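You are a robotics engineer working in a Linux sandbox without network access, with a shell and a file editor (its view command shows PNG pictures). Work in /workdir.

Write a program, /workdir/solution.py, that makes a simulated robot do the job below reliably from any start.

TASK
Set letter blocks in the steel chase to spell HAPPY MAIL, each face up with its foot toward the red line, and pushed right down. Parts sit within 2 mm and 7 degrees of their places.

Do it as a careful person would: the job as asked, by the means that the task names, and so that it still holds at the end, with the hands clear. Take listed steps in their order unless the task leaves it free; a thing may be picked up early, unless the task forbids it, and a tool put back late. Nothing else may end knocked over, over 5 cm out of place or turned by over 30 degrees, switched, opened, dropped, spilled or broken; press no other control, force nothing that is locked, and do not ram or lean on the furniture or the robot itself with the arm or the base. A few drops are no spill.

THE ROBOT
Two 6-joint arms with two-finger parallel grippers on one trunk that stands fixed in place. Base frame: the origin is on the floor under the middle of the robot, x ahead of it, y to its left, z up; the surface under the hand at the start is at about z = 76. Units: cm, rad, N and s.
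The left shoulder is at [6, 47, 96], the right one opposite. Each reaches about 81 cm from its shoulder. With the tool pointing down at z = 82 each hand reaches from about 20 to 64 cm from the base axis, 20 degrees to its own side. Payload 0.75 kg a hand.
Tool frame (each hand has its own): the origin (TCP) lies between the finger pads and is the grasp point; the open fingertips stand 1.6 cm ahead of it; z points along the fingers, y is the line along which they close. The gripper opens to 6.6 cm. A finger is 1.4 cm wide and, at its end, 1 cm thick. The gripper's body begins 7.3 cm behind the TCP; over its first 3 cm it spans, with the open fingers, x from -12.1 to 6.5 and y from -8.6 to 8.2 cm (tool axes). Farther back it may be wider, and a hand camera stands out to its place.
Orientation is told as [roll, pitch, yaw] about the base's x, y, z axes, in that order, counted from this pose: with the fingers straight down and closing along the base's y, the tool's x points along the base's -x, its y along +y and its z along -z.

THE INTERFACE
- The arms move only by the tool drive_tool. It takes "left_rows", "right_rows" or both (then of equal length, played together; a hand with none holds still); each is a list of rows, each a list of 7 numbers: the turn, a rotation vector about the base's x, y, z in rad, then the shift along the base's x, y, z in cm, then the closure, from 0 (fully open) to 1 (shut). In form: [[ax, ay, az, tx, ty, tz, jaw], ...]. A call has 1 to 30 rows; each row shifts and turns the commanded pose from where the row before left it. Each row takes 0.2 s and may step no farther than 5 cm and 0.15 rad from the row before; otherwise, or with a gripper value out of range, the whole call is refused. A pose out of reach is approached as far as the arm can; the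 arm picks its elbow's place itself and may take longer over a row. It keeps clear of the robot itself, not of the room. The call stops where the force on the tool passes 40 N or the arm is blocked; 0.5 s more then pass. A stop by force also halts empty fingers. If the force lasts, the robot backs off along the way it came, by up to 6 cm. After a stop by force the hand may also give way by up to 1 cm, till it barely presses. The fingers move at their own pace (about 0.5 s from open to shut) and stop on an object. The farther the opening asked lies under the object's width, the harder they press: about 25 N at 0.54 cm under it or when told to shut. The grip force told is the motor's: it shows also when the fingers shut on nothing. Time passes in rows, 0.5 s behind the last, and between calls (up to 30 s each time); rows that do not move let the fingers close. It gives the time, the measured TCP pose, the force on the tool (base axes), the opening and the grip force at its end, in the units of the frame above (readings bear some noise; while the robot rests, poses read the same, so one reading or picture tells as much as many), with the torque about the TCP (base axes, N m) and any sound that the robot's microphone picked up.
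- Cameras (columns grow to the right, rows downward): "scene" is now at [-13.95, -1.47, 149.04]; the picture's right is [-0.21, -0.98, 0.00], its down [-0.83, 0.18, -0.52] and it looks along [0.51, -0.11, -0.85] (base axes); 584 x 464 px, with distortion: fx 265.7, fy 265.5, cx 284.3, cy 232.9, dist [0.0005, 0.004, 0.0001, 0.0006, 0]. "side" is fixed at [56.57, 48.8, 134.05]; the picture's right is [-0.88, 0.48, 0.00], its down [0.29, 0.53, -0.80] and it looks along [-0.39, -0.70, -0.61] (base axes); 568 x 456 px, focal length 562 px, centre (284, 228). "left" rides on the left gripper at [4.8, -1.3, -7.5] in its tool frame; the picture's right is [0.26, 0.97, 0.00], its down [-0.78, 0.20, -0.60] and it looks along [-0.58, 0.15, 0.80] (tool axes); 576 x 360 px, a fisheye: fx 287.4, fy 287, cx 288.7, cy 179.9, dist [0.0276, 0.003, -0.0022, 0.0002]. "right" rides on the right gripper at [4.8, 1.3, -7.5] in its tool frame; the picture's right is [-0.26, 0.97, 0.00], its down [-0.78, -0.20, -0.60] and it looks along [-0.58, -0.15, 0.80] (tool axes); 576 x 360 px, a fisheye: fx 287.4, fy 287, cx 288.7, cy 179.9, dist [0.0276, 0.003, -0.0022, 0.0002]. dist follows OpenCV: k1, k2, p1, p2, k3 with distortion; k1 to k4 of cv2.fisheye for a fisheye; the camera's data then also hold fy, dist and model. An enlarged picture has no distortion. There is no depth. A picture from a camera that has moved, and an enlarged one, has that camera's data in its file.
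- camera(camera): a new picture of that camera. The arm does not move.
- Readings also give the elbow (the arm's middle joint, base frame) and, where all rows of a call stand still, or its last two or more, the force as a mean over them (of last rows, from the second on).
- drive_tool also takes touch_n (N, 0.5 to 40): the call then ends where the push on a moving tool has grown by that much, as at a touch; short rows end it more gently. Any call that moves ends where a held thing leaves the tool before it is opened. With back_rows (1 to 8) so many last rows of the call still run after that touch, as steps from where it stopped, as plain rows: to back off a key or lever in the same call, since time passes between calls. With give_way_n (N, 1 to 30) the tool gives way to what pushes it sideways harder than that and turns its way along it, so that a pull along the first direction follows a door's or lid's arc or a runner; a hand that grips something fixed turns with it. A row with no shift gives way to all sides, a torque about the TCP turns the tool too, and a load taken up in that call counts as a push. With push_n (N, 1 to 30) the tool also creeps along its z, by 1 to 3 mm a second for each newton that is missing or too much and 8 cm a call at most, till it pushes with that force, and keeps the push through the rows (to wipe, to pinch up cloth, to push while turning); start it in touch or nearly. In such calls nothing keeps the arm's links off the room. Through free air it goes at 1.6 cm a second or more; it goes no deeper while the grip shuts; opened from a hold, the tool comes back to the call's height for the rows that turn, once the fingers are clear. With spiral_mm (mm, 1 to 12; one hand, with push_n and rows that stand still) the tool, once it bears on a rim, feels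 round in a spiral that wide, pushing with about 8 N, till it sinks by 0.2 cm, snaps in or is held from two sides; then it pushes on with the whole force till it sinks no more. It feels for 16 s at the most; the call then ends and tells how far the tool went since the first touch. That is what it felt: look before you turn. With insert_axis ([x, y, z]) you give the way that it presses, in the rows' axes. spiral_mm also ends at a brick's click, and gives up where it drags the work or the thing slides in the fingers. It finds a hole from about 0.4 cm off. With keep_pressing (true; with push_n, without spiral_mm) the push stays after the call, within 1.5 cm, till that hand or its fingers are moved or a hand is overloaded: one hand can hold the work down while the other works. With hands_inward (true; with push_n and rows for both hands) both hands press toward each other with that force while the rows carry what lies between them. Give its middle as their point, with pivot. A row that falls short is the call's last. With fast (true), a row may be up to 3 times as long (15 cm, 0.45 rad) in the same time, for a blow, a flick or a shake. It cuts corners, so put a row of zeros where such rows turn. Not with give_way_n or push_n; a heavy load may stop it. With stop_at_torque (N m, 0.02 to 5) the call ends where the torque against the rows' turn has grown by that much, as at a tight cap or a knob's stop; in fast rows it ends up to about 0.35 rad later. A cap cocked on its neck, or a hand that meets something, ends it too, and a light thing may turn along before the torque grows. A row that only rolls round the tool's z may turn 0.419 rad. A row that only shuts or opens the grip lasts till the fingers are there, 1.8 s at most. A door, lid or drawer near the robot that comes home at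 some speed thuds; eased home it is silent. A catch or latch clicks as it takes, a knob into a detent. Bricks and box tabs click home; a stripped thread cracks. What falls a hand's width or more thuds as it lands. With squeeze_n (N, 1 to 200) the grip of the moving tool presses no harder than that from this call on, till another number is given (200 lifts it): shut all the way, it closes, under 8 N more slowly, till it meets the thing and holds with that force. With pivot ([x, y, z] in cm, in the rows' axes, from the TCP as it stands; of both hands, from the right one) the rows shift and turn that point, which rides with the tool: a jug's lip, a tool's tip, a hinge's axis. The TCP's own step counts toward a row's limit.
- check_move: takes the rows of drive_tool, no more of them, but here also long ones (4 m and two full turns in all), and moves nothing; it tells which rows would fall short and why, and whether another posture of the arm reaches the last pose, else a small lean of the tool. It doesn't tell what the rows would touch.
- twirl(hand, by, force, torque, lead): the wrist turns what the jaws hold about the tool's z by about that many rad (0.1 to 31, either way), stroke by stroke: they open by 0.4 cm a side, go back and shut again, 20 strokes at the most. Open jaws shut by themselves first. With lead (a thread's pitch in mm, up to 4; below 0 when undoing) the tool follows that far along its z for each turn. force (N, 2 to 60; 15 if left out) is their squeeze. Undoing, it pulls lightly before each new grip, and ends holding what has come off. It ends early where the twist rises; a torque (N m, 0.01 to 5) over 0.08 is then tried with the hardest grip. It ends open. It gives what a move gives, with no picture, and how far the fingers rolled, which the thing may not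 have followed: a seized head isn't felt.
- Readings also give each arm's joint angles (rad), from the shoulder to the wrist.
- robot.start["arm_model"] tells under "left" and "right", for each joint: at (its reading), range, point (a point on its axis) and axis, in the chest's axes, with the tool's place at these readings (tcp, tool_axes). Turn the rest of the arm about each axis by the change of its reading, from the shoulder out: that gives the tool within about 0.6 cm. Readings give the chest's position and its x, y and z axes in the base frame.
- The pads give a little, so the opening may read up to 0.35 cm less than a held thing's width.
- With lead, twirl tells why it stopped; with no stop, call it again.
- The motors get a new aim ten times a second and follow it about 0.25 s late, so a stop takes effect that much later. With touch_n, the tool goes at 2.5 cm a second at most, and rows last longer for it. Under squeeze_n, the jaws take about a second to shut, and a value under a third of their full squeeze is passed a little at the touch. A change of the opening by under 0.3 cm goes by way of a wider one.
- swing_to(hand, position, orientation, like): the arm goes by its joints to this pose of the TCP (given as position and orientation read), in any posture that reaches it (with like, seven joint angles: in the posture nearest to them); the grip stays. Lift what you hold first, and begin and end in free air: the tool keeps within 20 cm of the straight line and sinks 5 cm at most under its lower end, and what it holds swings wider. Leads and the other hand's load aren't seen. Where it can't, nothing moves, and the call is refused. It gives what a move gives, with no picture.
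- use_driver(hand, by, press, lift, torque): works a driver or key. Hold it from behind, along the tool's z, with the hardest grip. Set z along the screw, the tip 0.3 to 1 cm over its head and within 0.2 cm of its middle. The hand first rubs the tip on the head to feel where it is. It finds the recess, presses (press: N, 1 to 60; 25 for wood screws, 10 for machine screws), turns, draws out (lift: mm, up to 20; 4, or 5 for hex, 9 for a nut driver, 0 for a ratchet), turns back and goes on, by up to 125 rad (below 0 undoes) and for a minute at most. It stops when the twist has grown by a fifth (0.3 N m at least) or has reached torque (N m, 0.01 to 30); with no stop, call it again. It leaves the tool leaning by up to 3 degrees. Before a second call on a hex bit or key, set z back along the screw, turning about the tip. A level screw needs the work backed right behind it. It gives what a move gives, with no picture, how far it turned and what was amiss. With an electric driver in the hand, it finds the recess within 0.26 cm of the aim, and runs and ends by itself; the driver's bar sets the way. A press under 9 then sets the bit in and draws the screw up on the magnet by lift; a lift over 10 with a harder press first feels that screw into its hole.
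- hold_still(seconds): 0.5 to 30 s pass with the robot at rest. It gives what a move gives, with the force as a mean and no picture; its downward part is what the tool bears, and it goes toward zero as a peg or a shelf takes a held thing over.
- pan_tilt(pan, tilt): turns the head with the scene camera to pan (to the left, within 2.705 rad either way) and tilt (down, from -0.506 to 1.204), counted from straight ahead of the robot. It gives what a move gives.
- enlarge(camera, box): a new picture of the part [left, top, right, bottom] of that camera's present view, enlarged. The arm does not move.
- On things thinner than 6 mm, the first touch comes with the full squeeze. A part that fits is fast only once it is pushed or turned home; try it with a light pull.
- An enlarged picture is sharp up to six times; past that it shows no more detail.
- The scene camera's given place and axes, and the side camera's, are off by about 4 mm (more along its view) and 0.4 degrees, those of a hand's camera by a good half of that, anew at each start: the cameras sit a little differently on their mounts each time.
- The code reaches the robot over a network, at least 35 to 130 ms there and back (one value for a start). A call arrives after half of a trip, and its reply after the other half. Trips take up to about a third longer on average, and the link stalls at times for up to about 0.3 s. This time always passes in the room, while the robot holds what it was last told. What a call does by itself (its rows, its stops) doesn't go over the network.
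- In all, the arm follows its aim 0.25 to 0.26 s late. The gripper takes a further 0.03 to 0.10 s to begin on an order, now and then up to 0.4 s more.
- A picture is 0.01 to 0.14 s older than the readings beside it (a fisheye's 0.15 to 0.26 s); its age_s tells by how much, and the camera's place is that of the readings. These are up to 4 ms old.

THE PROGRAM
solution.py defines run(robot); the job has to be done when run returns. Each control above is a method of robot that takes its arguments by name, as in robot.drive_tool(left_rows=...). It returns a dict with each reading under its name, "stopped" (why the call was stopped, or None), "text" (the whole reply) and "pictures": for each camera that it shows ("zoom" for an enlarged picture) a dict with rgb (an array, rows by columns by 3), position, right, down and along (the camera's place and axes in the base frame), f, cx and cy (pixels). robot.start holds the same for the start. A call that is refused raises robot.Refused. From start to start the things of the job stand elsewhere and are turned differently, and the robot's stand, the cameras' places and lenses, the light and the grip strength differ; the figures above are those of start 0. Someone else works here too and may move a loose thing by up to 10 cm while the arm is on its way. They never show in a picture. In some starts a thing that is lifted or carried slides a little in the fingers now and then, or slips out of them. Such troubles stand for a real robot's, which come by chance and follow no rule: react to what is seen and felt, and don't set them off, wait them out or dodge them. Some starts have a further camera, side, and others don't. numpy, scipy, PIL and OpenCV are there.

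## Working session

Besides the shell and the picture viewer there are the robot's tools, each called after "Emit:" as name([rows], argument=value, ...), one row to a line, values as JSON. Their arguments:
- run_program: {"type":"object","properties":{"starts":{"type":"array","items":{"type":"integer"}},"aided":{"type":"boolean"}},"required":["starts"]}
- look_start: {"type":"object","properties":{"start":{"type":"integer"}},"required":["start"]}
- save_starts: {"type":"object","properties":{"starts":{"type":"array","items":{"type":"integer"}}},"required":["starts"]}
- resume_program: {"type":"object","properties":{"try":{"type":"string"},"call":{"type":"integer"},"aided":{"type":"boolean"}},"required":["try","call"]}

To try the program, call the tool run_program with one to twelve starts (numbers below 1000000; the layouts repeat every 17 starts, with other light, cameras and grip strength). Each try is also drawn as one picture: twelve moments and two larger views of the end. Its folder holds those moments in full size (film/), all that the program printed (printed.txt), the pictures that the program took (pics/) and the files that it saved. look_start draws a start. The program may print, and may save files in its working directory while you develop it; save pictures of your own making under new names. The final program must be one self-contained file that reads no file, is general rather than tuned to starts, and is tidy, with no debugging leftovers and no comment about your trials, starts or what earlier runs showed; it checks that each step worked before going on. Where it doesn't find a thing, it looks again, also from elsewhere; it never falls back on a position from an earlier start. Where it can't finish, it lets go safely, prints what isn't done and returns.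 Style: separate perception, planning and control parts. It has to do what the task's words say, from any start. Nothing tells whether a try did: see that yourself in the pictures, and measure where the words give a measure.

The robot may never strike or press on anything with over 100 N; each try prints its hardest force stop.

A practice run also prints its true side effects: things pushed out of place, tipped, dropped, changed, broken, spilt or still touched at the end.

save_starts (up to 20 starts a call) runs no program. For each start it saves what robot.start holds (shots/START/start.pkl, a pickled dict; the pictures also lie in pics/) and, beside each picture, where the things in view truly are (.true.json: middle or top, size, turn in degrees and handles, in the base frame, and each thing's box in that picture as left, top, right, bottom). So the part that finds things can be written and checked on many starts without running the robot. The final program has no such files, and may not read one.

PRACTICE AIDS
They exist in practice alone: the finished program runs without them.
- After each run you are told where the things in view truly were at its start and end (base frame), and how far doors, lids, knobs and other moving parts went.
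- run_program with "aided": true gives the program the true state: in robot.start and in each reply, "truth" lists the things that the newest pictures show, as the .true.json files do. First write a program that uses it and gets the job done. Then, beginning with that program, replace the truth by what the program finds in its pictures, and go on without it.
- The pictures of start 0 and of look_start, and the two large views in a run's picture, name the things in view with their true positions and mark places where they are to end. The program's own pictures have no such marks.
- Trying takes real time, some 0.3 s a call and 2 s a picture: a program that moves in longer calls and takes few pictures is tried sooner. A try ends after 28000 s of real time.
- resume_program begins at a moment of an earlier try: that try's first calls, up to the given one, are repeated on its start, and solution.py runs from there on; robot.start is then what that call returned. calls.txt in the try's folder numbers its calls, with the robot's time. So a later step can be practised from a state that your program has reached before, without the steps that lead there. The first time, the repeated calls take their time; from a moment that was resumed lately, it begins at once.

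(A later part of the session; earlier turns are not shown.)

```bash
cd /workdir; cat src/d_survey.py src/e_handeye.py
```

```text
# ======================================================================
# Perception: the table as the head's camera shows it
# ======================================================================

@dataclass
class Scene:
    """Where the things are. Phantoms are blocks that were believed to be there and weren't found from near by."""
    chase: np.ndarray = None
    tray: np.ndarray = None
    loose: list = field(default_factory=list)
    placed: dict = field(default_factory=dict)
    phantoms: list = field(default_factory=list)

    @property
    def blocks(self):
        return self.loose + list(self.placed.values())

    @property
    def empty_slots(self):
        return [slot for slot in POCKET_X if slot not in self.placed]

    @property
    def lost_letters(self):
        """The letters that are still needed and not known to lie anywhere."""
        return list(Counter(TEXT[slot] for slot in self.empty_slots) - Counter(block.letter for block in self.loose))

    @property
    def stray_letters(self):
        """The letters that a toppled block may bear."""
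        return [letter for letter in LETTERS if letter in self.lost_letters or letter not in TEXT]

    def floor(self, points):
        """The height of the table, the tray or the chase under the points."""
        height = CHASE_HEIGHT * within(self.chase, CHASE_HALF, points)
        if self.tray is not None:
            height = height + TRAY_RIM * within(self.tray, TRAY_HALF, points)
            height = height - (TRAY_RIM - TRAY_FLOOR) * within(self.tray, np.subtract(TRAY_HALF, 0.6), points)
        return TABLE_Z + height

    def over_pocket(self, block):
        return any(apart(block.pose, self.chase @ seat(slot)) < 0.6 for slot in POCKET_X)

    def shown_height(self, pose):
        """How much shows of a block at this pose: all, or what a pocket leaves."""
        sunk = pose[2, 3] < self.chase[2, 3] + BLOCK_HEIGHT - 0.05 and within(self.chase, CHASE_HALF, pose[:3, 3])
        return BLOCK_HEIGHT - POCKET_DEPTH if sunk else np.inf

    def is_new(self, block):
        """Whether a block that was seen is neither a known one nor a phantom."""
        for other in self.blocks:
            if apart(block.pose, other.pose) < (0.5 if block.letter == BLANK != other.letter else 1.7):
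                return False
        return all(apart(block.pose, other.first_pose) > 0.8 for other in self.phantoms if other.letter == block.letter)

    def forget(self, block):
        """Counts a loose block as a phantom."""
        self.loose.remove(block)
        self.phantoms.append(block)

    def unset(self, block):
        """Counts a block as loose, also if it was set."""
        if block not in self.loose:
            self.placed = {slot: other for slot, other in self.placed.items() if other is not block}
            self.loose.append(block)

    def confirm(self, blank):
        """Takes a toppled block as sure, and drops what else was believed to lie in its place."""
        blank.foot_known = True
        self.loose = [b for b in self.loose if b is blank or apart(blank.pose, b.pose) > 1.7]

    def block_behind(self, eye, point):
        """The known block that the line of sight to a point meets, if any."""
        for block in self.blocks:
            heights = block.pose[2, 3] - np.linspace(0, BLOCK_HEIGHT, 12)[:, None]
            if within(block.pose, (BLOCK_HALF, BLOCK_HALF), sighted_at(eye, point, heights)).any():
                return block
        return None

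    def is_gap(self, eye, block):
        """Whether what looks like an I is the dark gap between two blocks."""
        beside = {self.block_behind(eye, point) for point in carry(block.pose, [-0.6 * X, 0.6 * X])}
        return block.letter == "I" and len(beside - {None}) == 2

    def read_letters(self, views):
        """The upright blocks that the pictures show, each at the height of what it stands on."""
        plan = Plan(views, TABLE_Z + TRAY_FLOOR + BLOCK_HEIGHT)
        found = plan.find_letters([(self.chase @ seat(slot))[:2, 3] for slot in POCKET_X])
        for block in found:
            spot = block.pose[:3, 3]
            height = self.floor(spot) + BLOCK_HEIGHT - POCKET_DEPTH * self.over_pocket(block)
            block.pose[:3, 3] = sighted_at(plan.eye, spot, height)
        return found

    def add_letters(self, views):
        """Takes in the upright blocks that the pictures show."""
        for block in sorted(self.read_letters(views), key=lambda b: b.letter == "I"):
            self.proofread(block)
            if self.is_new(block) and not self.is_gap(views[0].pose[:3, 3], block):
                self.loose.append(block)

    def add_neighbours(self, view, block):
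        """Takes in and gives the unknown blocks beside a block; no I, as from near by a shadow looks like one."""
        found = [other for other in self.read_letters([view])
                 if other.letter != "I" and apart(other.pose, block.pose) < 4.5 and self.is_new(other)]
        self.loose += found
        return found

    def add_jammed(self, views):
        """Supposes a lost block to stick aslant in a pocket where wood shows that no known block accounts for."""
        plan = Plan(views, self.chase[2, 3])
        wood = warmth(plan.rgb)
        steel = np.median(plan.read(wood, carry(self.chase, CHASE.strip)))
        for slot in self.empty_slots:
            mouth = self.chase @ frame((POCKET_X[slot], POCKET_Y, 0))
            filled = np.median(plan.read(wood, carry(mouth, 0.7 * LetterShape.FACE))) > steel + 0.08
            if filled and self.block_behind(plan.eye, mouth[:3, 3]) is None:
                guesses = [Block(letter, raised(self.chase @ seat(slot), 0.3), False) for letter in self.lost_letters]
                self.loose += [block for block in guesses if self.is_new(block)][:1]

    def add_blanks(self, views):
        """Takes in what may be toppled blocks."""
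        plan = Plan(views, TABLE_Z + TRAY_FLOOR + 2 * BLOCK_HALF)
        for pose in plan.find_blanks(0.57):
            floor = self.floor(pose[:3, 3])
            pose[:3, 3] = *sighted_at(plan.eye, pose[:3, 3], floor + 2 * BLOCK_HALF)[:2], floor + BLOCK_HEIGHT
            if self.is_new(block := Block.as_seen(BLANK, pose)):
                self.loose.append(block)

    def proofread(self, seen):
        """Forgets a set block where another letter, or its own the wrong way round, is seen in its pocket."""
        for slot, block in list(self.placed.items()):
            turn = wrap(heading(seen.pose) - heading(block.pose))
            wrong = seen.letter != block.letter or abs(turn if seen.foot_known else np.sin(turn)) > 0.3
            if wrong and within(block.pose, (0.35, 0.35), seen.pose[:3, 3]):
                del self.placed[slot]

    def recall_feet(self, earlier):
        """Takes over which way round the blocks stand that haven't moved."""
        for block, old in itertools.product(self.loose, [b for b in earlier.loose if b.foot_known]):
            turn = wrap(heading(block.pose) - heading(old.pose))
            if (not block.foot_known and block.letter == old.letter and abs(np.sin(turn)) < 0.3
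                    and within(old.pose, (0.6, 0.6), block.pose[:3, 3])):
                block.pose = block.pose @ frame(turn=np.pi * (abs(turn) > 2) * Z)
                block.foot_known = True


def within(pose, half, points):
    return (np.abs(carry(inverse(pose), points)[..., :2]) < half).all(-1)


def sighted_at(eye, point, height):
    """Where the line of sight to a point passes a height."""
    return eye + (point - eye) * (height - eye[2]) / (point[2] - eye[2])


def zoom_boxes(view, count=3):
    """Overlapping parts of a picture that together cover the work area."""
    corners = box_corners(WORK_AREA[:2], WORK_AREA[2:], [TABLE_Z + BLOCK_HEIGHT])
    pixels = view.project(carry(inverse(view.pose), corners))
    (left, top), (right, bottom) = np.maximum(pixels.min(0), 0), np.minimum(pixels.max(0), view.rgb.shape[1::-1])
    width = (right - left) / (count - 0.3)
    return [[int(x), int(top), int(x + width), int(bottom)] for x in np.linspace(left, right - width, count)]


class Plan:
    """The work area redrawn from straight above, true to scale at one height."""

    STEP, BORDER = 0.08, 2.4

    def __init__(self, views, height):
        self.height, self.eye = height, views[0].pose[:3, 3]
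        self.origin, end = np.subtract(WORK_AREA[::2], self.BORDER), np.add(WORK_AREA[1::2], self.BORDER)
        points = grid(*[np.arange(*span, self.STEP) for span in zip(self.origin, end)]) + height * Z
        self.rgb, self.shown = np.full(points.shape, 100, np.float32), np.zeros(points.shape[:2], np.float32)
        for view in views:
            colours, shown = view.colours(carry(inverse(view.pose), points))
            self.rgb[shown], self.shown[shown] = colours[shown], 1

    def read(self, image, points):
        return sample(image, (points[..., :2] - self.origin) / self.STEP)

    def find_plate(self, half, drawings, near=None):
        """The pose at which (feature, drawing) pairs of a large flat thing match best, and that match."""
        if near is None:
            step, centre, reach, yaws = 0.3, np.mean(np.reshape(WORK_AREA, (2, 2)), 1), 32.0, np.arange(-180, 180, 3)
        else:
            step, centre, reach, yaws = 0.08, near[:2, 3], 1.0, np.degrees(heading(near)) + np.arange(-3, 3.1, 0.25)
        images = [gaussian_filter(feature(self.rgb), 0.7 * step / self.STEP) for feature, _ in drawings]
        own = grid(*[step * np.arange(-round(h / step), round(h / step) + 1) for h in half])
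        templates = [cv2.GaussianBlur(draw(own).astype(np.float32), (0, 0), 0.7) for _, draw in drawings]
        area = grid(*[step * np.arange(-round((h + reach) / step), round((h + reach) / step) + 1) for h in half])
        best = (None, -1)
        for yaw in np.radians(yaws):
            points = carry(frame((*centre, self.height), yaw * Z), area)
            match = np.mean([steady_match(self.read(image, points), template)
                             for image, template in zip(images, templates)], 0)
            row, column = np.unravel_index(match.argmax(), match.shape)
            if match.max() > best[1]:
                best = (frame(points[row + len(own) // 2, column + own.shape[1] // 2], yaw * Z), match.max())
        return best

    def find_chase(self):
        def bare_steel(rgb):
            return brightness(rgb) - 4 * warmth(rgb)

        pockets, line = (bare_steel, lambda points: -CHASE.hollow(points)), (redness, CHASE.red)
        rough, match = self.find_plate((CHASE_HALF[0], 1.9), [pockets, line])
        lettering = (brightness, lambda points: -CHASE.print.ink(points))
        return self.find_plate(CHASE_HALF, [lettering, line], rough)[0] if match > 0.4 else None

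    def find_tray(self):
        half, board = np.add(TRAY_HALF, 1.5), (warmth, lambda points: (np.abs(points[..., :2]) < TRAY_HALF).all(-1))
        tray, match = self.find_plate(half, [board], self.find_plate(half, [board])[0])
        return tray if match > 0.5 else None

    def ink_spots(self):
        """Places where something dark and narrow lies on wood."""
        light = gaussian_filter(self.rgb @ DARK_TO_LIGHT.astype(np.float32), 0.7)
        closed = cv2.morphologyEx(light, cv2.MORPH_CLOSE, np.ones((11, 11)))
        ink = gaussian_filter(np.maximum(1 - light / (closed + 5) - 0.25, 0), 0.5 / self.STEP)
        wood = gaussian_filter(warmth(self.rgb), 0.5 / self.STEP)
        rows, columns = np.nonzero((ink == cv2.dilate(ink, np.ones((15, 15)))) & (ink > 0.045) & (wood > 0.02))
        return np.c_[columns, rows] * self.STEP + self.origin

    def find_letters(self, likely_spots):
        """The blocks whose letters face up."""
        image, wood = gaussian_filter(brightness(self.rgb), 0.5), warmth(self.rgb)
        face = LetterShape.FACE
        drawings = np.array([shape.bare for shape in LETTERS.values()])
        drawings = unit(drawings - drawings.mean(1, keepdims=True))
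        found = []
        for spot in np.vstack([likely_spots, self.ink_spots()]):
            yaws = np.radians(np.arange(0, 360, 10))
            for shifts in (np.linspace(-0.72, 0.72, 13), np.linspace(-0.12, 0.12, 7)):
                tried = box_corners(spot[0] + shifts, spot[1] + shifts, yaws)
                points = tried @ [[1], [1j], [0]] + np.outer(np.exp(1j * tried[:, 2]), face @ [1, 1j, 0])
                seen = self.read(image, np.stack([points.real, points.imag], -1))
                match = unit(seen - seen.mean(1, keepdims=True)) @ drawings.T
                best, letter = np.unravel_index(match.argmax(), match.shape)
                spot, yaws = tried[best, :2], tried[best, 2] + np.radians(np.arange(-8, 9, 2))
            pose = frame((*spot, self.height), tried[best, 2] * Z)
            name = list(LETTERS)[letter]
            contrast = np.polyfit(LETTERS[name].bare, seen[best], 1)[0]
            bare = self.read(wood, carry(pose, face))[drawings[letter] > 0]
            if match.max() > 0.8 and contrast > 0.68 and np.median(bare) > 0.05:
                found.append((match.max(), name, pose))
        blocks = []
        for _, name, pose in sorted(found, key=lambda item: -item[0]):
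            if all(apart(pose, block.pose) > 1.7 for block in blocks):
                blocks.append(Block.as_seen(name, pose))
        return blocks

    def find_blanks(self, least_score):
        """The poses of plain wooden squares of a block's size, as toppled blocks show them, the clearest first."""
        light = brightness(self.rgb)
        detail = gaussian_filter(light, 0.8) - gaussian_filter(light, 2.0)
        slopes = np.dstack(np.gradient(detail)[::-1] * cv2.erode(self.shown, np.ones((9, 9))))
        patch, yaws = grid(*[self.STEP * np.arange(-20, 21)] * 2), np.radians(np.arange(0, 90, 6))
        scores = np.ones((len(yaws), *light.shape), np.float32)
        for (number, yaw), quarter in itertools.product(enumerate(yaws), range(4)):
            axes = frame(turn=(yaw + quarter * np.pi / 2) * Z)[:3, :2].astype(np.float32)
            out, along = np.moveaxis(patch @ axes, -1, 0)
            stroke, edge, inside = (mask / mask.sum() for mask in (
                np.exp(-(out / 0.05) ** 2) * (np.abs(along) < 0.3),
                np.exp(-((out - 1.03) / 0.1) ** 2) * (np.abs(along) < 0.8),
                (np.abs(out) < 0.7) & (np.abs(np.abs(along) - 0.575) < 0.175)))
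            lines = np.minimum(100 * np.abs(cv2.filter2D(slopes @ axes[:2, 0], -1, stroke)), 1)
            scores[number] *= np.maximum(cv2.filter2D(lines, -1, edge - 0.7 * inside), 0)
        colour = cv2.blur(self.rgb, (13, 13))
        best = scores.max(0) ** 0.25 * (warmth(colour) > 0.06) * (redness(colour) < 0.03)
        rows, columns = np.nonzero((best == cv2.dilate(best, np.ones((31, 31)))) & (best > least_score))
        return [frame((*(self.origin + self.STEP * np.array([column, row])), self.height),
                      yaws[scores[:, row, column].argmax()] * Z)
                for row, column in sorted(zip(rows, columns), key=lambda spot: -best[spot])]


def steady_match(image, template):
    """Correlation with a template at each place; low where the image is nearly even."""
    match = cv2.matchTemplate(image, template, cv2.TM_CCOEFF_NORMED)
    product = cv2.matchTemplate(image, template, cv2.TM_CCOEFF) / template.size / template.std()
    return np.where(product > 0.003, match, 0)


def read_scene(views, earlier):
    """The chase, the tray and the blocks in the head camera's pictures; None without the chase."""
    chase = Plan(views, TABLE_Z + CHASE_HEIGHT).find_chase()
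    if chase is None:
        return None
    scene = Scene(chase, Plan(views, TABLE_Z + TRAY_FLOOR).find_tray(), phantoms=earlier.phantoms)
    scene.placed = {slot: Block(TEXT[slot], chase @ seat(slot)) for slot in earlier.placed}
    scene.add_letters(views)
    scene.recall_feet(earlier)
    scene.add_jammed(views)
    if scene.lost_letters:
        scene.add_blanks(views)
    return scene


# ======================================================================
# Perception: what a hand's camera shows
# ======================================================================

# How far a block may be from where it is believed: on a level surface, in a pocket, or any way up.
STANDING_DOUBT = variances((0.15, 0.15, 0.02), (0, 0, 0.04))
SEATED_DOUBT = variances((0.1, 0.1, 0.3), 0.05)
WIDE_DOUBT = variances(0.5, 0.25, BLOCK_CENTRE)
LYING_DOUBT = variances(0.2, 0.06)
BLOCK_BIAS = variances((0.01, 0.01, 0.06), (0.02, 0.02, 0.003))


class HandEye:
    """Where a hand truly is, learnt from how known things look from it.

    The errors of the readings are six joint offsets, the sag of two joints, a shift of the
    whole arm, and a small rest that changes as the hand moves.
    """

    REST = variances(0.1, 0.006)

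    def __init__(self, chain, start, side):
        reading = tool_reading(start, side)
        self.chain = chain
        self.told_mount = inverse(View(start["pictures"][side]).pose) @ reading
        self.mount = self.told_mount
        self.start_over(reading)

    def start_over(self, reading):
        """Forgets all that was learnt of the errors."""
        self.reading = reading
        self.errors = np.zeros(17)
        self.spread = np.diag(np.r_[[0.035] * 6, [3e-4] * 2, [0.9, 0.9, 0.5], np.sqrt(np.diag(self.REST))] ** 2)
        self.narrow(self.slopes(reading, self.true_pose(reading)), np.linalg.inv(variances(1.2, 0.07)), 0)

    def true_pose(self, reading, errors=None):
        errors = self.errors if errors is None else errors
        q = self.chain.solve(reading)
        elbow, wrist = self.chain.reach(q)
        sag = [0, errors[6] * wrist, errors[7] * (wrist - elbow), 0, 0, 0]
        change = inverse(self.chain.pose(q)) @ self.chain.pose(q + errors[:6] + sag)
        return nudged(frame(errors[8:11]) @ reading @ change, errors[11:])

    def reading_for(self, pose, rounds=4):
        reading = pose
        for _ in range(rounds):
            reading = pose @ inverse(self.true_pose(reading)) @ reading
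        return reading

    def slopes(self, reading, pose):
        """How the pose of a thing, as seen from the hand, changes with each error."""
        seen = inverse(self.true_pose(reading)) @ pose
        return np.transpose([step_to(seen, inverse(self.true_pose(reading, self.errors + change)) @ pose) / 1e-5
                             for change in 1e-5 * np.eye(len(self.errors))])

    def narrow(self, slopes, information, other_spread):
        spread = slopes @ self.spread @ slopes.T + other_spread
        weight = np.linalg.solve(information @ spread + np.eye(6), information)
        self.spread = self.spread - self.spread @ slopes.T @ weight @ slopes @ self.spread
        self.spread = (self.spread + self.spread.T) / 2

    def loosen(self, shift):
        """Allows for the things having been measured anew."""
        self.spread[8:10, 8:10] += shift ** 2 * np.eye(2)

    def follow(self, reading):
        """Lets the rest fade with the way that the hand has gone."""
        step = step_to(self.reading, reading)
        kept = np.exp(-np.linalg.norm(step[:3]) / 15 - np.linalg.norm(step[3:]))
        fading = np.r_[np.ones(11), np.full(6, kept)]
        self.errors, self.spread = self.errors * fading, self.spread * np.outer(fading, fading)
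        self.spread[11:, 11:] += (1 - kept ** 2) * self.REST
        self.reading = reading

    def find_fingers(self, view, opening):
        """Measures how the camera sits on the hand; False where the fingers don't show well."""
        fingers, spread = FingersShape(opening), variances(0.3, 0)
        guess, _ = search(view, fingers.patterns(inverse(self.told_mount)[:3, 3]), self.told_mount, spread)
        sighting = fit(view, fingers, self.told_mount, spread, guess, 0.1)
        if sighting.support > 0.6:
            self.mount = sighting.pose
        return sighting.support > 0.6

    def in_camera(self, pose):
        return self.mount @ inverse(self.true_pose(self.reading)) @ pose

    def sight(self, view, shape, pose, doubt, bias):
        """Learns from a thing believed to be within the doubt of the pose; gives its pose, or None if not seen."""
        prior, slopes = self.in_camera(pose), self.slopes(self.reading, pose)
        spread = slopes @ self.spread @ slopes.T + doubt + bias
        sighting = recognise(view, shape, prior, spread)
        if sighting is None:
            return None
        surprise = np.linalg.solve(spread, step_to(prior, sighting.pose))
        self.errors = self.errors + self.spread @ slopes.T @ surprise
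        self.narrow(slopes, sighting.information, doubt + bias)
        view.pose = inverse(self.in_camera(np.eye(4)))
        return nudged(pose, doubt @ surprise)

    def take_bearings(self, view, chase, blocks):
        """Learns the errors roughly from a wide picture of the chase, however large they are; False if not seen."""
        prior, slopes = self.in_camera(chase), self.slopes(self.reading, chase)
        spread = slopes @ self.spread @ slopes.T
        bodies = [carry(inverse(chase) @ block.pose, BLOCK_HULL) for block in blocks]
        sighting = single_out_chase(view, prior, spread, bodies)
        if sighting is not None:
            for _ in range(2):
                off = step_to(self.in_camera(chase), sighting.pose)
                self.errors = self.errors + self.spread @ slopes.T @ np.linalg.solve(spread, off)
            self.narrow(slopes, np.linalg.inv(variances(0.3, 0.03)), 0)
        return sighting is not None

    def sight_chase(self, view, chase, blocks):
        view = view.without(carry(self.in_camera(block.pose), BLOCK_HULL) for block in blocks)
        below = inverse(self.in_camera(chase)) @ self.mount
        bias = variances((0.01, 0.01, 0.03), (0.025, 0.008, 0.002), below[:3, 3] * [1, 1, 0])
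        return self.sight(view, CHASE, chase, np.zeros((6, 6)), bias) is not None

    def sight_block(self, view, scene, block, doubt):
        """Measures a block, allowing for more than the doubt if need be; False where it doesn't show."""
        if block.letter == BLANK:
            return self.sight_blank(view, block)
        shape, prior = LetterShape(block.letter, scene.shown_height(block.pose)), self.in_camera(block.pose)
        pose = self.sight(view, shape, block.pose, doubt, BLOCK_BIAS) if tilt(block.pose) < 0.05 else None
        if pose is None:
            seen = trace(view, shape, prior, WIDE_DOUBT, range(1 if block.foot_known else 4))
            pose = None if seen is None else block.pose @ inverse(prior) @ seen
        if pose is not None:
            block.pose = pose
        return pose is not None

    @staticmethod
    def sight_blank(view, block):
        for pose in Plan([view], block.pose[2, 3] - BLOCK_HEIGHT + 2 * BLOCK_HALF).find_blanks(0.5):
            if apart(block.pose, pose) < 1.0:
                turn = wrap(4 * (heading(pose) - heading(block.pose))) / 4
                block.pose = frame((*pose[:2, 3], block.pose[2, 3]), (heading(block.pose) + turn) * Z)
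                return True
        return False

    def read_face(self, view, pose, letters):
        """The block whose face, with one of the letters any way round, shows at this pose; None if none does."""
        def match(block):
            prior = self.in_camera(block.pose)
            return search(view, LETTERS[block.letter].patterns(inverse(prior)[:3, 3]), prior, LYING_DOUBT, 600)[1]

        block = max((Block.as_seen(letter, pose @ frame(turn=quarter * np.pi / 2 * Z))
                     for letter in letters for quarter in range(4)), key=match)
        block.pose = self.sight(view, LETTERS[block.letter], block.pose, LYING_DOUBT, BLOCK_BIAS)
        return None if block.pose is None else block

    def measure_hold(self, view, shape, hold):
        """The tool's pose in the frame of the block that it holds, or None; the block is then marked as hiding."""
        order = slice(None) if abs(hold[1, 1]) > 0.7 else [1, 0, 2]
        for slide, swing in ((0.2, 0.1), (0.5, 0.35), (0.9, 0.6)):
            spread = variances(np.array([slide, 0.06, slide])[order], np.array([0.025, swing, 0.025])[order], -0.6 * Z)
            sighting = recognise(view, shape, self.mount @ inverse(hold), spread)
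            if sighting is not None:
                view.cover(carry(sighting.pose, BLOCK_HULL))
                return inverse(sighting.pose) @ self.mount
        return None

    def faces_foot(self, view, block):
        """Whether the block's foot, which bears a small letter, lies where it is believed to; None if not seen."""
        pose = self.in_camera(block.pose)
        side = np.sign(inverse(pose)[1, 3])
        wall = grid(*[np.linspace(-0.65, 0.65, 27)] * 2)[..., [0, 2, 1]] + [0, side * BLOCK_HALF, -1.15]
        colours, shown = view.colours(carry(pose, wall))
        if shown.mean() < 0.9:
            return None
        dark, light = np.percentile(colours[shown] @ DARK_TO_LIGHT, [4, 70])
        return (dark < 0.68 * light) == (side < 0)
```

```bash
cd /workdir; cat src/f_planning.py src/g_control.py
```

```text
# ======================================================================
# Planning
# ======================================================================

TRAVEL_Z, SWING_Z = TABLE_Z + TRAY_FLOOR + BLOCK_HEIGHT + 4.5, TABLE_Z + 18
LEANS, STEEP_LEANS = np.radians([0, -7, 7, -14, 14, -22, 22]), np.radians([-29, -35])
MOST_LEAN = np.radians(28)
RELAY_COST, FAIR_COST = 3.5, 7.0

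FINGERTIP_CORNERS = FINGERTIP + box_corners((-0.7, 0.7), (0, 1.0), [0])
FINGER_PLANES = ConvexHull(np.vstack([FINGER_BLADE, FINGERTIP_CORNERS])).equations
BLOCK_EDGES = np.vstack([np.linspace(a, b, 11) for a, b in itertools.combinations(BLOCK_CORNERS, 2)
                         if (a != b).sum() == 1])


@dataclass
class Grip:
    """A way to hold a block. At an even quarter the fingers lie on its head and its foot."""
    quarter: int
    lean: float
    depth: float = 1.05
    opening: float = 3.0

    @property
    def hold(self):
        """The tool's pose in the block's frame."""
        aside = 0.4 * np.sin(self.lean)
        tips = frame(turn=self.quarter * np.pi / 2 * Z) @ frame((-aside, 0, abs(aside) - self.depth))
        return tips @ FINGERS_DOWN @ frame(turn=self.lean * Y) @ frame(-FINGERTIP)

    def at(self, pose):
        """The tool's pose for a block that lies so, turned about the fingertips so that they close level."""
        tool = pose @ self.hold
        tips, closing = carry(tool, FINGERTIP), tool[:3, 1]
        return frame(tips, np.cross(closing, unit(closing * [1, 1, 0]))) @ frame(-tips) @ tool


@dataclass
class Transfer:
    """One block taken by one hand to a pocket; with no slot, to the chase's margin; with no goal, aside."""
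    cost: float
    side: str
    block: Block
    grip: Grip
    goal: np.ndarray = None
    slot: int = None


def fingertips(tool, opening):
    """The corners of both fingers' ends."""
    return carry(tool, np.vstack([(FINGERTIP_CORNERS + opening / 2 * Y) * [1, side, 1] for side in (-1, 1)]))


def clearance(tool, opening, points):
    """About how far the fingers stay from the points; below 0 where they would strike one."""
    local = carry(inverse(tool), points)
    local[:, 1] = np.abs(local[:, 1]) - opening / 2
    return (local @ FINGER_PLANES[:, :3].T + FINGER_PLANES[:, 3]).max(1).min(initial=np.inf)


def cheapest(transfers, good_enough=0.0):
    """The first transfer that costs less than what is good enough, else the cheapest; None if there is none."""
    best = None
    for transfer in filter(None, transfers):
        if transfer.cost < (best.cost if best else np.inf):
            best = transfer
            if best.cost < good_enough:
                break
    return best


@dataclass
class Planner:
    """Chooses blocks, hands, grips and places to look from. Bumps are points where the fingers were held up."""
    scene: Scene
    eyes: dict
    bumps: list

    def strain(self, side, pose):
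        """What it costs a hand to be at a pose; infinite out of reach."""
        chain = self.eyes[side].chain
        if chain.stretch(pose) > 0.99:
            return np.inf
        reading = self.eyes[side].reading_for(pose, rounds=1)
        q, stretch = chain.solve(reading), chain.stretch(reading)
        if stretch > 0.965 or (q < chain.limits[:, 0] + 0.15).any() or (q > chain.limits[:, 1] - 0.15).any():
            return np.inf
        return max(0, stretch - 0.9) ** 2 * 400

    def others(self, block):
        """Points on the edges of all the other blocks."""
        return np.reshape([carry(b.pose, BLOCK_EDGES) for b in self.scene.blocks if b is not block], (-1, 3))

    def crowding(self, tool, opening, obstacles):
        """What it costs that the fingers come near the obstacles or the floor."""
        tips = fingertips(tool, opening)
        below = (tips[:, 2] - self.scene.floor(tips)).min()
        return 70 * max(0, 0.28 - clearance(tool, opening, obstacles), 0.2 - below) ** 2

    def grips(self, block, quarters, leans):
        """The ways to take a block up with the hand at one of these leans, as transfers with no goal."""
        obstacles = np.vstack([self.others(block), carry(block.pose, BLOCK_EDGES), *self.bumps])

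        def awkwardness(grip):
            unusual = abs(grip.opening - Grip.opening) + 2 * (Grip.depth - grip.depth)
            return unusual + self.crowding(grip.at(block.pose), grip.opening, obstacles)

        for quarter, lean in itertools.product(quarters, leans):
            square = block.pose @ Grip(quarter, 0).hold
            slant, own_lean = square[2, 1], lean - lean_of(square)
            if abs(slant) < 0.65 and -0.6 < own_lean < 1.15:
                grip = min((Grip(quarter, own_lean, depth, opening)
                            for depth in (Grip.depth, 0.7) for opening in (Grip.opening, 2.6, 3.6)), key=awkwardness)
                cost = 3 * lean ** 2 + 9 * own_lean ** 2 + 20 * slant ** 2 + awkwardness(grip)
                for side in self.eyes:
                    yield Transfer(cost + self.strain(side, raised(grip.at(block.pose), 1.5)), side, block, grip)

    def lead_to(self, grips, goal, slot=None):
        """The cheapest of the grips that also reaches the goal, or None."""
        transfers = []
        for t in grips:
            tool = goal @ t.grip.hold
            if t.cost < np.inf and abs(t.grip.lean) < MOST_LEAN:
                others = self.others(t.block)
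                cost = t.cost + self.strain(t.side, raised(tool, 1.5))
                cost += max(self.crowding(tool, opening, others) for opening in (2 * BLOCK_HALF, t.grip.opening))
                view_blocked = slot is not None and slot + np.sign(t.grip.hold[0, 0]) in self.scene.placed
                transfers.append(replace(t, cost=cost + 2 * view_blocked, goal=goal, slot=slot))
        return cheapest(transfers)

    def free(self, pose, half, block):
        """Whether no other loose block lies that near to a pose; a tipped one is left more room."""
        return not any(within(pose, np.add(half, 0 if b.upright else 1.5), b.pose[:3, 3])
                       for b in self.scene.loose if b is not block)

    def direct(self, block, slot):
        return self.lead_to(self.grips(block, (0, 2), LEANS), self.scene.chase @ seat(slot), slot)

    def relay(self, block, slot):
        """A transfer to the chase's margin, from where the block can go on to the slot; its cost is that of both."""
        grips = list(self.grips(block, range(4), LEANS))
        rest = replace(self, scene=replace(self.scene, loose=[b for b in self.scene.loose if b is not block]))
        transfers = []
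        for place, quarter in itertools.product(range(len(TEXT)), range(4)):
            goal = self.scene.chase @ stand(place, quarter)
            first = self.lead_to(grips, goal) if self.free(goal, (2.6, 2.6), block) else None
            second = first and rest.direct(Block(block.letter, goal), slot)
            if second:
                transfers.append(replace(first, cost=first.cost + second.cost + RELAY_COST))
        return cheapest(transfers)

    def aside(self, block):
        return cheapest(self.grips(block, range(4), [*LEANS, *STEEP_LEANS]))

    def fill(self, slot):
        """The next transfer toward filling a slot, or None; twin letters are shared out between their slots."""
        slots = [slot] + [s for s in self.scene.empty_slots if TEXT[s] == TEXT[slot] and s != slot]
        blocks = [b for b in self.scene.loose if b.letter == TEXT[slot] and not self.askew(b)]
        if not blocks:
            return None
        options = {(block, s): self.direct(block, s) for block in blocks for s in slots}
        block = min(itertools.permutations(blocks), key=lambda order: sum(
            options[pair].cost if options[pair] else 10 for pair in zip(order, slots)))[0]
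        if not self.free(self.scene.chase @ seat(slot), (2.2, 3.4), block):
            return None
        return cheapest((way(block, slot) for way in (self.direct, self.relay)), RELAY_COST)

    def on_chase(self, block):
        return within(self.scene.chase, CHASE_HALF, block.pose[:3, 3])

    def askew(self, block):
        """Whether a block has to be set aside before it can go to a pocket."""
        if block.letter == BLANK:
            return bool(self.scene.lost_letters)
        return not block.upright or (self.on_chase(block) and not block.foot_known)

    def next_transfer(self):
        """First what lies askew, then the slots from left to right, last what is in the way; None if nothing."""
        useful = itertools.chain(map(self.aside, filter(self.askew, self.scene.loose)),
                                 map(self.fill, self.scene.empty_slots))
        transfer = cheapest(useful, FAIR_COST) or cheapest(map(self.aside, filter(self.on_chase, self.scene.loose)))
        return transfer and cheapest([transfer, *map(self.aside, self.hindrances(transfer))])

    def hindrances(self, transfer):
        """The other letters of the text that the fingers would strike in taking a block up."""
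        tool = transfer.grip.at(transfer.block.pose)
        return [b for b in self.scene.blocks if b is not transfer.block and b.letter in TEXT
                and clearance(tool, transfer.grip.opening, carry(b.pose, BLOCK_EDGES)) < 0]

    def clearing(self, side, block, hold):
        """A pose for a held block on a free spot of the tray, as upright as the hand can set it, best foot forward."""
        scene, others = self.scene, self.others(block)
        tipped = frame(turn=(np.clip(lean_of(hold), -MOST_LEAN, MOST_LEAN) - lean_of(hold)) * hold[:3, 1])
        tipped[:3, 3] = -carry(tipped, BLOCK_CENTRE) * [1, 1, 0] - carry(tipped, BLOCK_CORNERS)[:, 2].min() * Z
        spots = [carry(block.pose, BLOCK_CENTRE)]
        if scene.tray is not None:
            spots = carry(scene.tray, box_corners(*[np.linspace(3.5 - h, h - 3.5, int(h)) for h in TRAY_HALF], [0]))
        goals = [frame((*spot[:2], scene.floor(spot)), (heading(scene.chase) + eighth * np.pi / 4) * Z) @ tipped
                 for spot in spots for eighth in range(8)]

        def cost(goal):
            nearest = np.linalg.norm((others - carry(goal, BLOCK_CENTRE))[:, :2], axis=1).min(initial=4.0)
            way = step_to(scene.chase, goal)
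            return (self.strain(side, raised(goal @ hold, 1.5)) + 2 * (4.0 - nearest) ** 2
                    + 0.1 * np.linalg.norm(way[:3]) + np.linalg.norm(way[3:]))

        return min(goals, key=cost)

    def ranked(self, poses):
        """The (hand, tool pose) pairs that are within reach, the easiest first, from (cost, hand, pose) items."""
        costs = [(cost + self.strain(side, pose), side, pose) for cost, side, pose in poses]
        return [(side, pose) for cost, side, pose in sorted(costs, key=lambda item: item[0]) if cost < np.inf]

    def chase_lookouts(self, side):
        """Three poses, ever lower and more turned, from which a hand sees the chase."""
        toward = np.sign(self.eyes[side].chain.shoulder[1] - self.scene.chase[1, 3])
        spot = self.scene.chase[:3, 3] + [0, 4 * toward, 0]
        spot[1] = toward * max(toward * spot[1], 0)
        return [frame(spot + height * Z, toward * yaw * Z) @ FINGERS_DOWN
                for height, yaw in ((11, 0), (8, -0.6), (7, -1.2))]

    def wall_lookouts(self, block, walls):
        """Where the block's foot (-1) or its head (1) can be seen from."""
        lookouts = []
        for side, quarter, lean in itertools.product(self.eyes, range(4), LEANS):
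            tool = raised(Grip(quarter, lean).hold, 4.0)
            aside = (tool @ inverse(self.eyes[side].mount))[1, 3]
            if np.sign(aside) in walls:
                pose = block.pose @ frame((np.sign(aside) * 7.0 - aside) * Y) @ tool
                lookouts.append((12 * lean ** 2 + 0.5 * (quarter % 2 == 0), side, pose))
        return self.ranked(lookouts)

    def seat_lookouts(self, slot, busy_side):
        """Where a set block and the chase beside it can be seen from, best with the hand that is at work."""
        goal = self.scene.chase @ seat(slot)
        return self.ranked((12 * lean ** 2 + 2 * (side != busy_side) + 0.1 * quarter, side,
                            raised(goal @ Grip(quarter, lean).hold, 3.0))
                           for side, quarter, lean in itertools.product(self.eyes, (0, 2), LEANS))

    def overviews(self):
        """Where the hands' cameras can see the chase, the tray and the table beside them from, part by part."""
        for along, yaw in itertools.product((0, 12, -12, 24), (0, np.pi / 2, -np.pi / 2)):
            pose = frame((*carry(self.scene.chase, (along, 7, 0))[:2], TRAVEL_Z + 5), yaw * Z) @ FINGERS_DOWN
            yield from self.ranked((0, side, pose) for side in self.eyes)[:1]


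# ======================================================================
# Control: one arm
# ======================================================================

class Setback(Exception):
    """A step did not work as meant."""


class Arm:
    """Moves a hand to true poses, making up for the friction and the sag of its joints."""

    # How far a joint's aim has to lie from it while it moves back or forth; the shoulder's lag grows with the reach.
    BACK_LAG = np.array([-2.3, -3.0, -13.5, -3.5, -4.0, -3.0]) / 1000
    FORTH_LAG = np.array([2.3, -4.0, 2.0, 3.5, 4.0, 3.0]) / 1000
    BACK_LAG_PER_CM = np.array([0, -0.85, 0, 0, 0, 0]) / 1000
    LEAST_MOVE = np.array([0.4, 0.5, 0.8, 1.5, 1.5, 3.0]) / 1000
    LENS_CORNER, LENS_SIZE = np.array([170, 0]), np.array([240, 200])

    def __init__(self, robot, side):
        self.robot, self.side = robot, side
        self.chain = Chain(robot.start, side)
        self.eye = HandEye(self.chain, robot.start, side)
        self.rest = frame((32, 45 * np.sign(self.chain.shoulder[1]), 104)) @ FINGERS_DOWN
        self.trim = np.zeros((2, 6))
        self.jaw, self.block, self.hold = 0.0, None, None
        self.note(robot.start)
        self.guess_aim()

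    def note(self, reply):
        self.reading, self.opening = tool_reading(reply, self.side), reply[self.side + "_opening"]
        return reply

    @property
    def pose(self):
        return self.eye.true_pose(self.reading)

    @property
    def held(self):
        """The pose of the block in the fingers."""
        return self.pose @ inverse(self.hold)

    def guess_aim(self):
        """Estimates the commanded pose, which isn't known at the start or after a stop."""
        q = self.chain.solve(self.reading)
        self.aim, self.aim_known = self.chain.pose(q + self.lag(q, 0)), False

    def check(self, reply):
        if self.note(reply)["stopped"]:
            self.guess_aim()
            raise Setback(f"the {self.side} hand was stopped: {reply['stopped']}")

    def swing(self, reading):
        """Goes through free air to a pose as read, which also makes the aim known."""
        angles = Rotation.from_matrix((reading @ FINGERS_DOWN)[:3, :3]).as_euler("xyz")
        self.check(self.robot.swing_to(hand=self.side, position=reading[:3, 3].tolist(), orientation=angles.tolist(),
                                       like=self.chain.as_told(self.chain.solve(reading)).tolist()))
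        self.aim, self.aim_known = reading, True

    def play(self, steps):
        """Plays turn-and-shift steps of any length, and lets the arm come to rest."""
        rows = []
        for step in steps + [np.zeros(6)] * 2:
            parts = int(max(np.linalg.norm(step[:3]) / 0.145, np.linalg.norm(step[3:]) / 4.8)) + 1
            rows += [[*(np.array(step) / parts).tolist(), self.jaw]] * parts
        for first in range(0, len(rows), 30):
            self.check(self.robot.drive_tool(**{self.side + "_rows": rows[first:first + 30]}))

    def lag(self, q, ways):
        """The lead that joints need to move back (-1) or forth (1), or to stay where they are (0)."""
        back = self.BACK_LAG + self.BACK_LAG_PER_CM * self.chain.reach(q)[1] + self.trim[0]
        forth = self.FORTH_LAG + self.trim[1]
        return (forth + back) / 2 + ways * (forth - back) / 2

    def drive(self, goal, pace=2.5, free=True):
        """Goes straight to a pose as read, about pace cm a row; in free air it learns from what it misses."""
        start, end = self.chain.solve(self.reading), self.chain.solve(goal)
        shift = goal[:3, 3] - self.reading[:3, 3]
        count = int(max(np.linalg.norm(shift) / pace, np.abs(end - start).max() / 0.11)) + 1
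        path = [start]
        for share in (1 - np.cos(np.linspace(0, np.pi, count + 1)[1:])) / 2:
            reading = self.chain.pose(start + share * (end - start))
            reading[:3, 3] = self.reading[:3, 3] + share * shift
            path.append(self.chain.solve(reading))
        ways = np.sign(np.diff(path, axis=0)) * (np.ptp(path, axis=0) > self.LEAST_MOVE)
        aims = [self.aim] + [self.chain.pose(q + self.lag(q, way)) for q, way in zip(path[1:], ways)]
        self.aim = aims[-1]
        self.play([np.r_[turn_of(new @ inverse(old)), (new - old)[:3, 3]] for old, new in zip(aims, aims[1:])])
        if free and self.aim_known and np.linalg.norm((goal - self.reading)[:3, 3]) < 0.45:
            missed = np.clip(end - self.chain.solve(self.reading), -0.006, 0.006)
            self.trim += 0.12 * missed * [ways[-1] < 0, ways[-1] > 0]

    def go(self, pose, pace=2.5, free=True):
        goal = self.eye.reading_for(pose)
        if self.chain.stretch(goal) > 0.992:
            raise Setback(f"a pose is out of the {self.side} hand's reach")
        self.drive(goal, pace, free)

    def settle(self, pose, tolerance, leeway=0.22):
        """Corrects the hand until it is over the pose to within the tolerance, and within the leeway of its height."""
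        for slack in np.linspace(1, 2, 8):
            now = self.pose
            off = (pose - now)[:3, 3]
            turned = np.linalg.norm(step_to(now, pose)[3:]) > 0.012 * slack
            if np.linalg.norm(off[:2]) < tolerance * slack and abs(off[2]) < leeway and not turned:
                return
            goal = (pose if turned else now).copy()
            goal[:3, 3] = pose[:3, 3] - np.clip(off[2], -leeway / 2, leeway / 2) * Z
            self.go(goal)
        if np.linalg.norm((pose - self.pose)[:3, 3]) > 0.6:
            raise Setback(f"something is in the {self.side} hand's way")

    def lower(self, pose):
        """Sinks slowly toward a pose; gives how far above it the hand was held up."""
        self.go(pose, pace=0.35, free=False)
        return (self.pose - pose)[2, 3]

    def touch_down(self, pose):
        """Lowers the held block until it stands; gives how far above the tool's pose that is."""
        for depth in (0.3, 0.6, 0.9):
            if self.lower(raised(pose, -depth)) > 0.3:
                break
        return (self.pose - pose)[2, 3]

    def release(self, opening):
        """Stops pressing and opens the fingers."""
        self.go(self.pose, free=False)
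        self.set_opening(opening)
        self.block = None

    def rise(self, height):
        """Goes up until the tool is at least at that height, drawing in where the reach demands it."""
        if self.pose[2, 3] < height - 0.3:
            goal = raised(self.reading, height - self.pose[2, 3])
            while self.chain.stretch(goal) > 0.985:
                goal[:2, 3] += 0.2 * unit((self.chain.shoulder - goal[:3, 3])[:2])
            self.drive(goal, pace=1.2)

    def travel(self, pose, height):
        """Goes to a pose by a way on which the tool stays at least at that height."""
        self.rise(height)
        self.go(raised(pose, max(0, height - pose[2, 3])))
        if pose[2, 3] < height:
            self.go(pose, pace=1.0)

    def tour(self, poses):
        """Travels from pose to pose, and waits at each till the next is asked for."""
        for pose in poses:
            self.travel(pose, TRAVEL_Z)
            yield pose

    def park(self):
        if np.linalg.norm((self.reading - self.rest)[:3, 3]) > 3 or not self.aim_known:
            self.rise(TRAVEL_Z)
            self.rise(SWING_Z)
            try:
                self.swing(self.rest)
            except self.robot.Refused:
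                self.drive(self.rest)
                self.swing(self.rest)

    def set_opening(self, opening):
        self.jaw = 1 - opening / FULL_OPENING
        self.play([])

    def holds_block(self):
        return self.jaw == 1 and 1.55 < self.opening < 2.45

    def lens_box(self, subject):
        """The part of the picture to enlarge: that round the fingertips, shifted if need be to take in a pose."""
        corner = self.LENS_CORNER
        if subject is not None:
            wide = View(self.robot.start["pictures"][self.side])
            pixel = wide.project(self.eye.in_camera(subject)[:3, 3])
            corner = np.clip(corner, pixel + 70 - self.LENS_SIZE, pixel - 70)
            corner = np.clip(corner, 0, wide.rgb.shape[1::-1] - self.LENS_SIZE)
        return [int(value) for value in (*corner, *(corner + self.LENS_SIZE))]

    def picture(self, enlarged, subject=None):
        self.eye.follow(self.reading)
        if enlarged:
            view = View(self.robot.enlarge(camera=self.side, box=self.lens_box(subject))["pictures"]["zoom"])
        else:
            view = View(self.robot.camera(camera=self.side)["pictures"][self.side])
        view.pose = self.pose @ inverse(self.eye.mount)
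        return view

    def look(self, enlarged=True, subject=None):
        """What the hand's camera sees, with the fingers marked as hiding."""
        view = self.picture(enlarged, subject)
        for body in FingersShape(max(self.opening, 2 * BLOCK_HALF * self.holds_block())).bodies():
            view.cover(carry(self.eye.mount, body))
        return view
```

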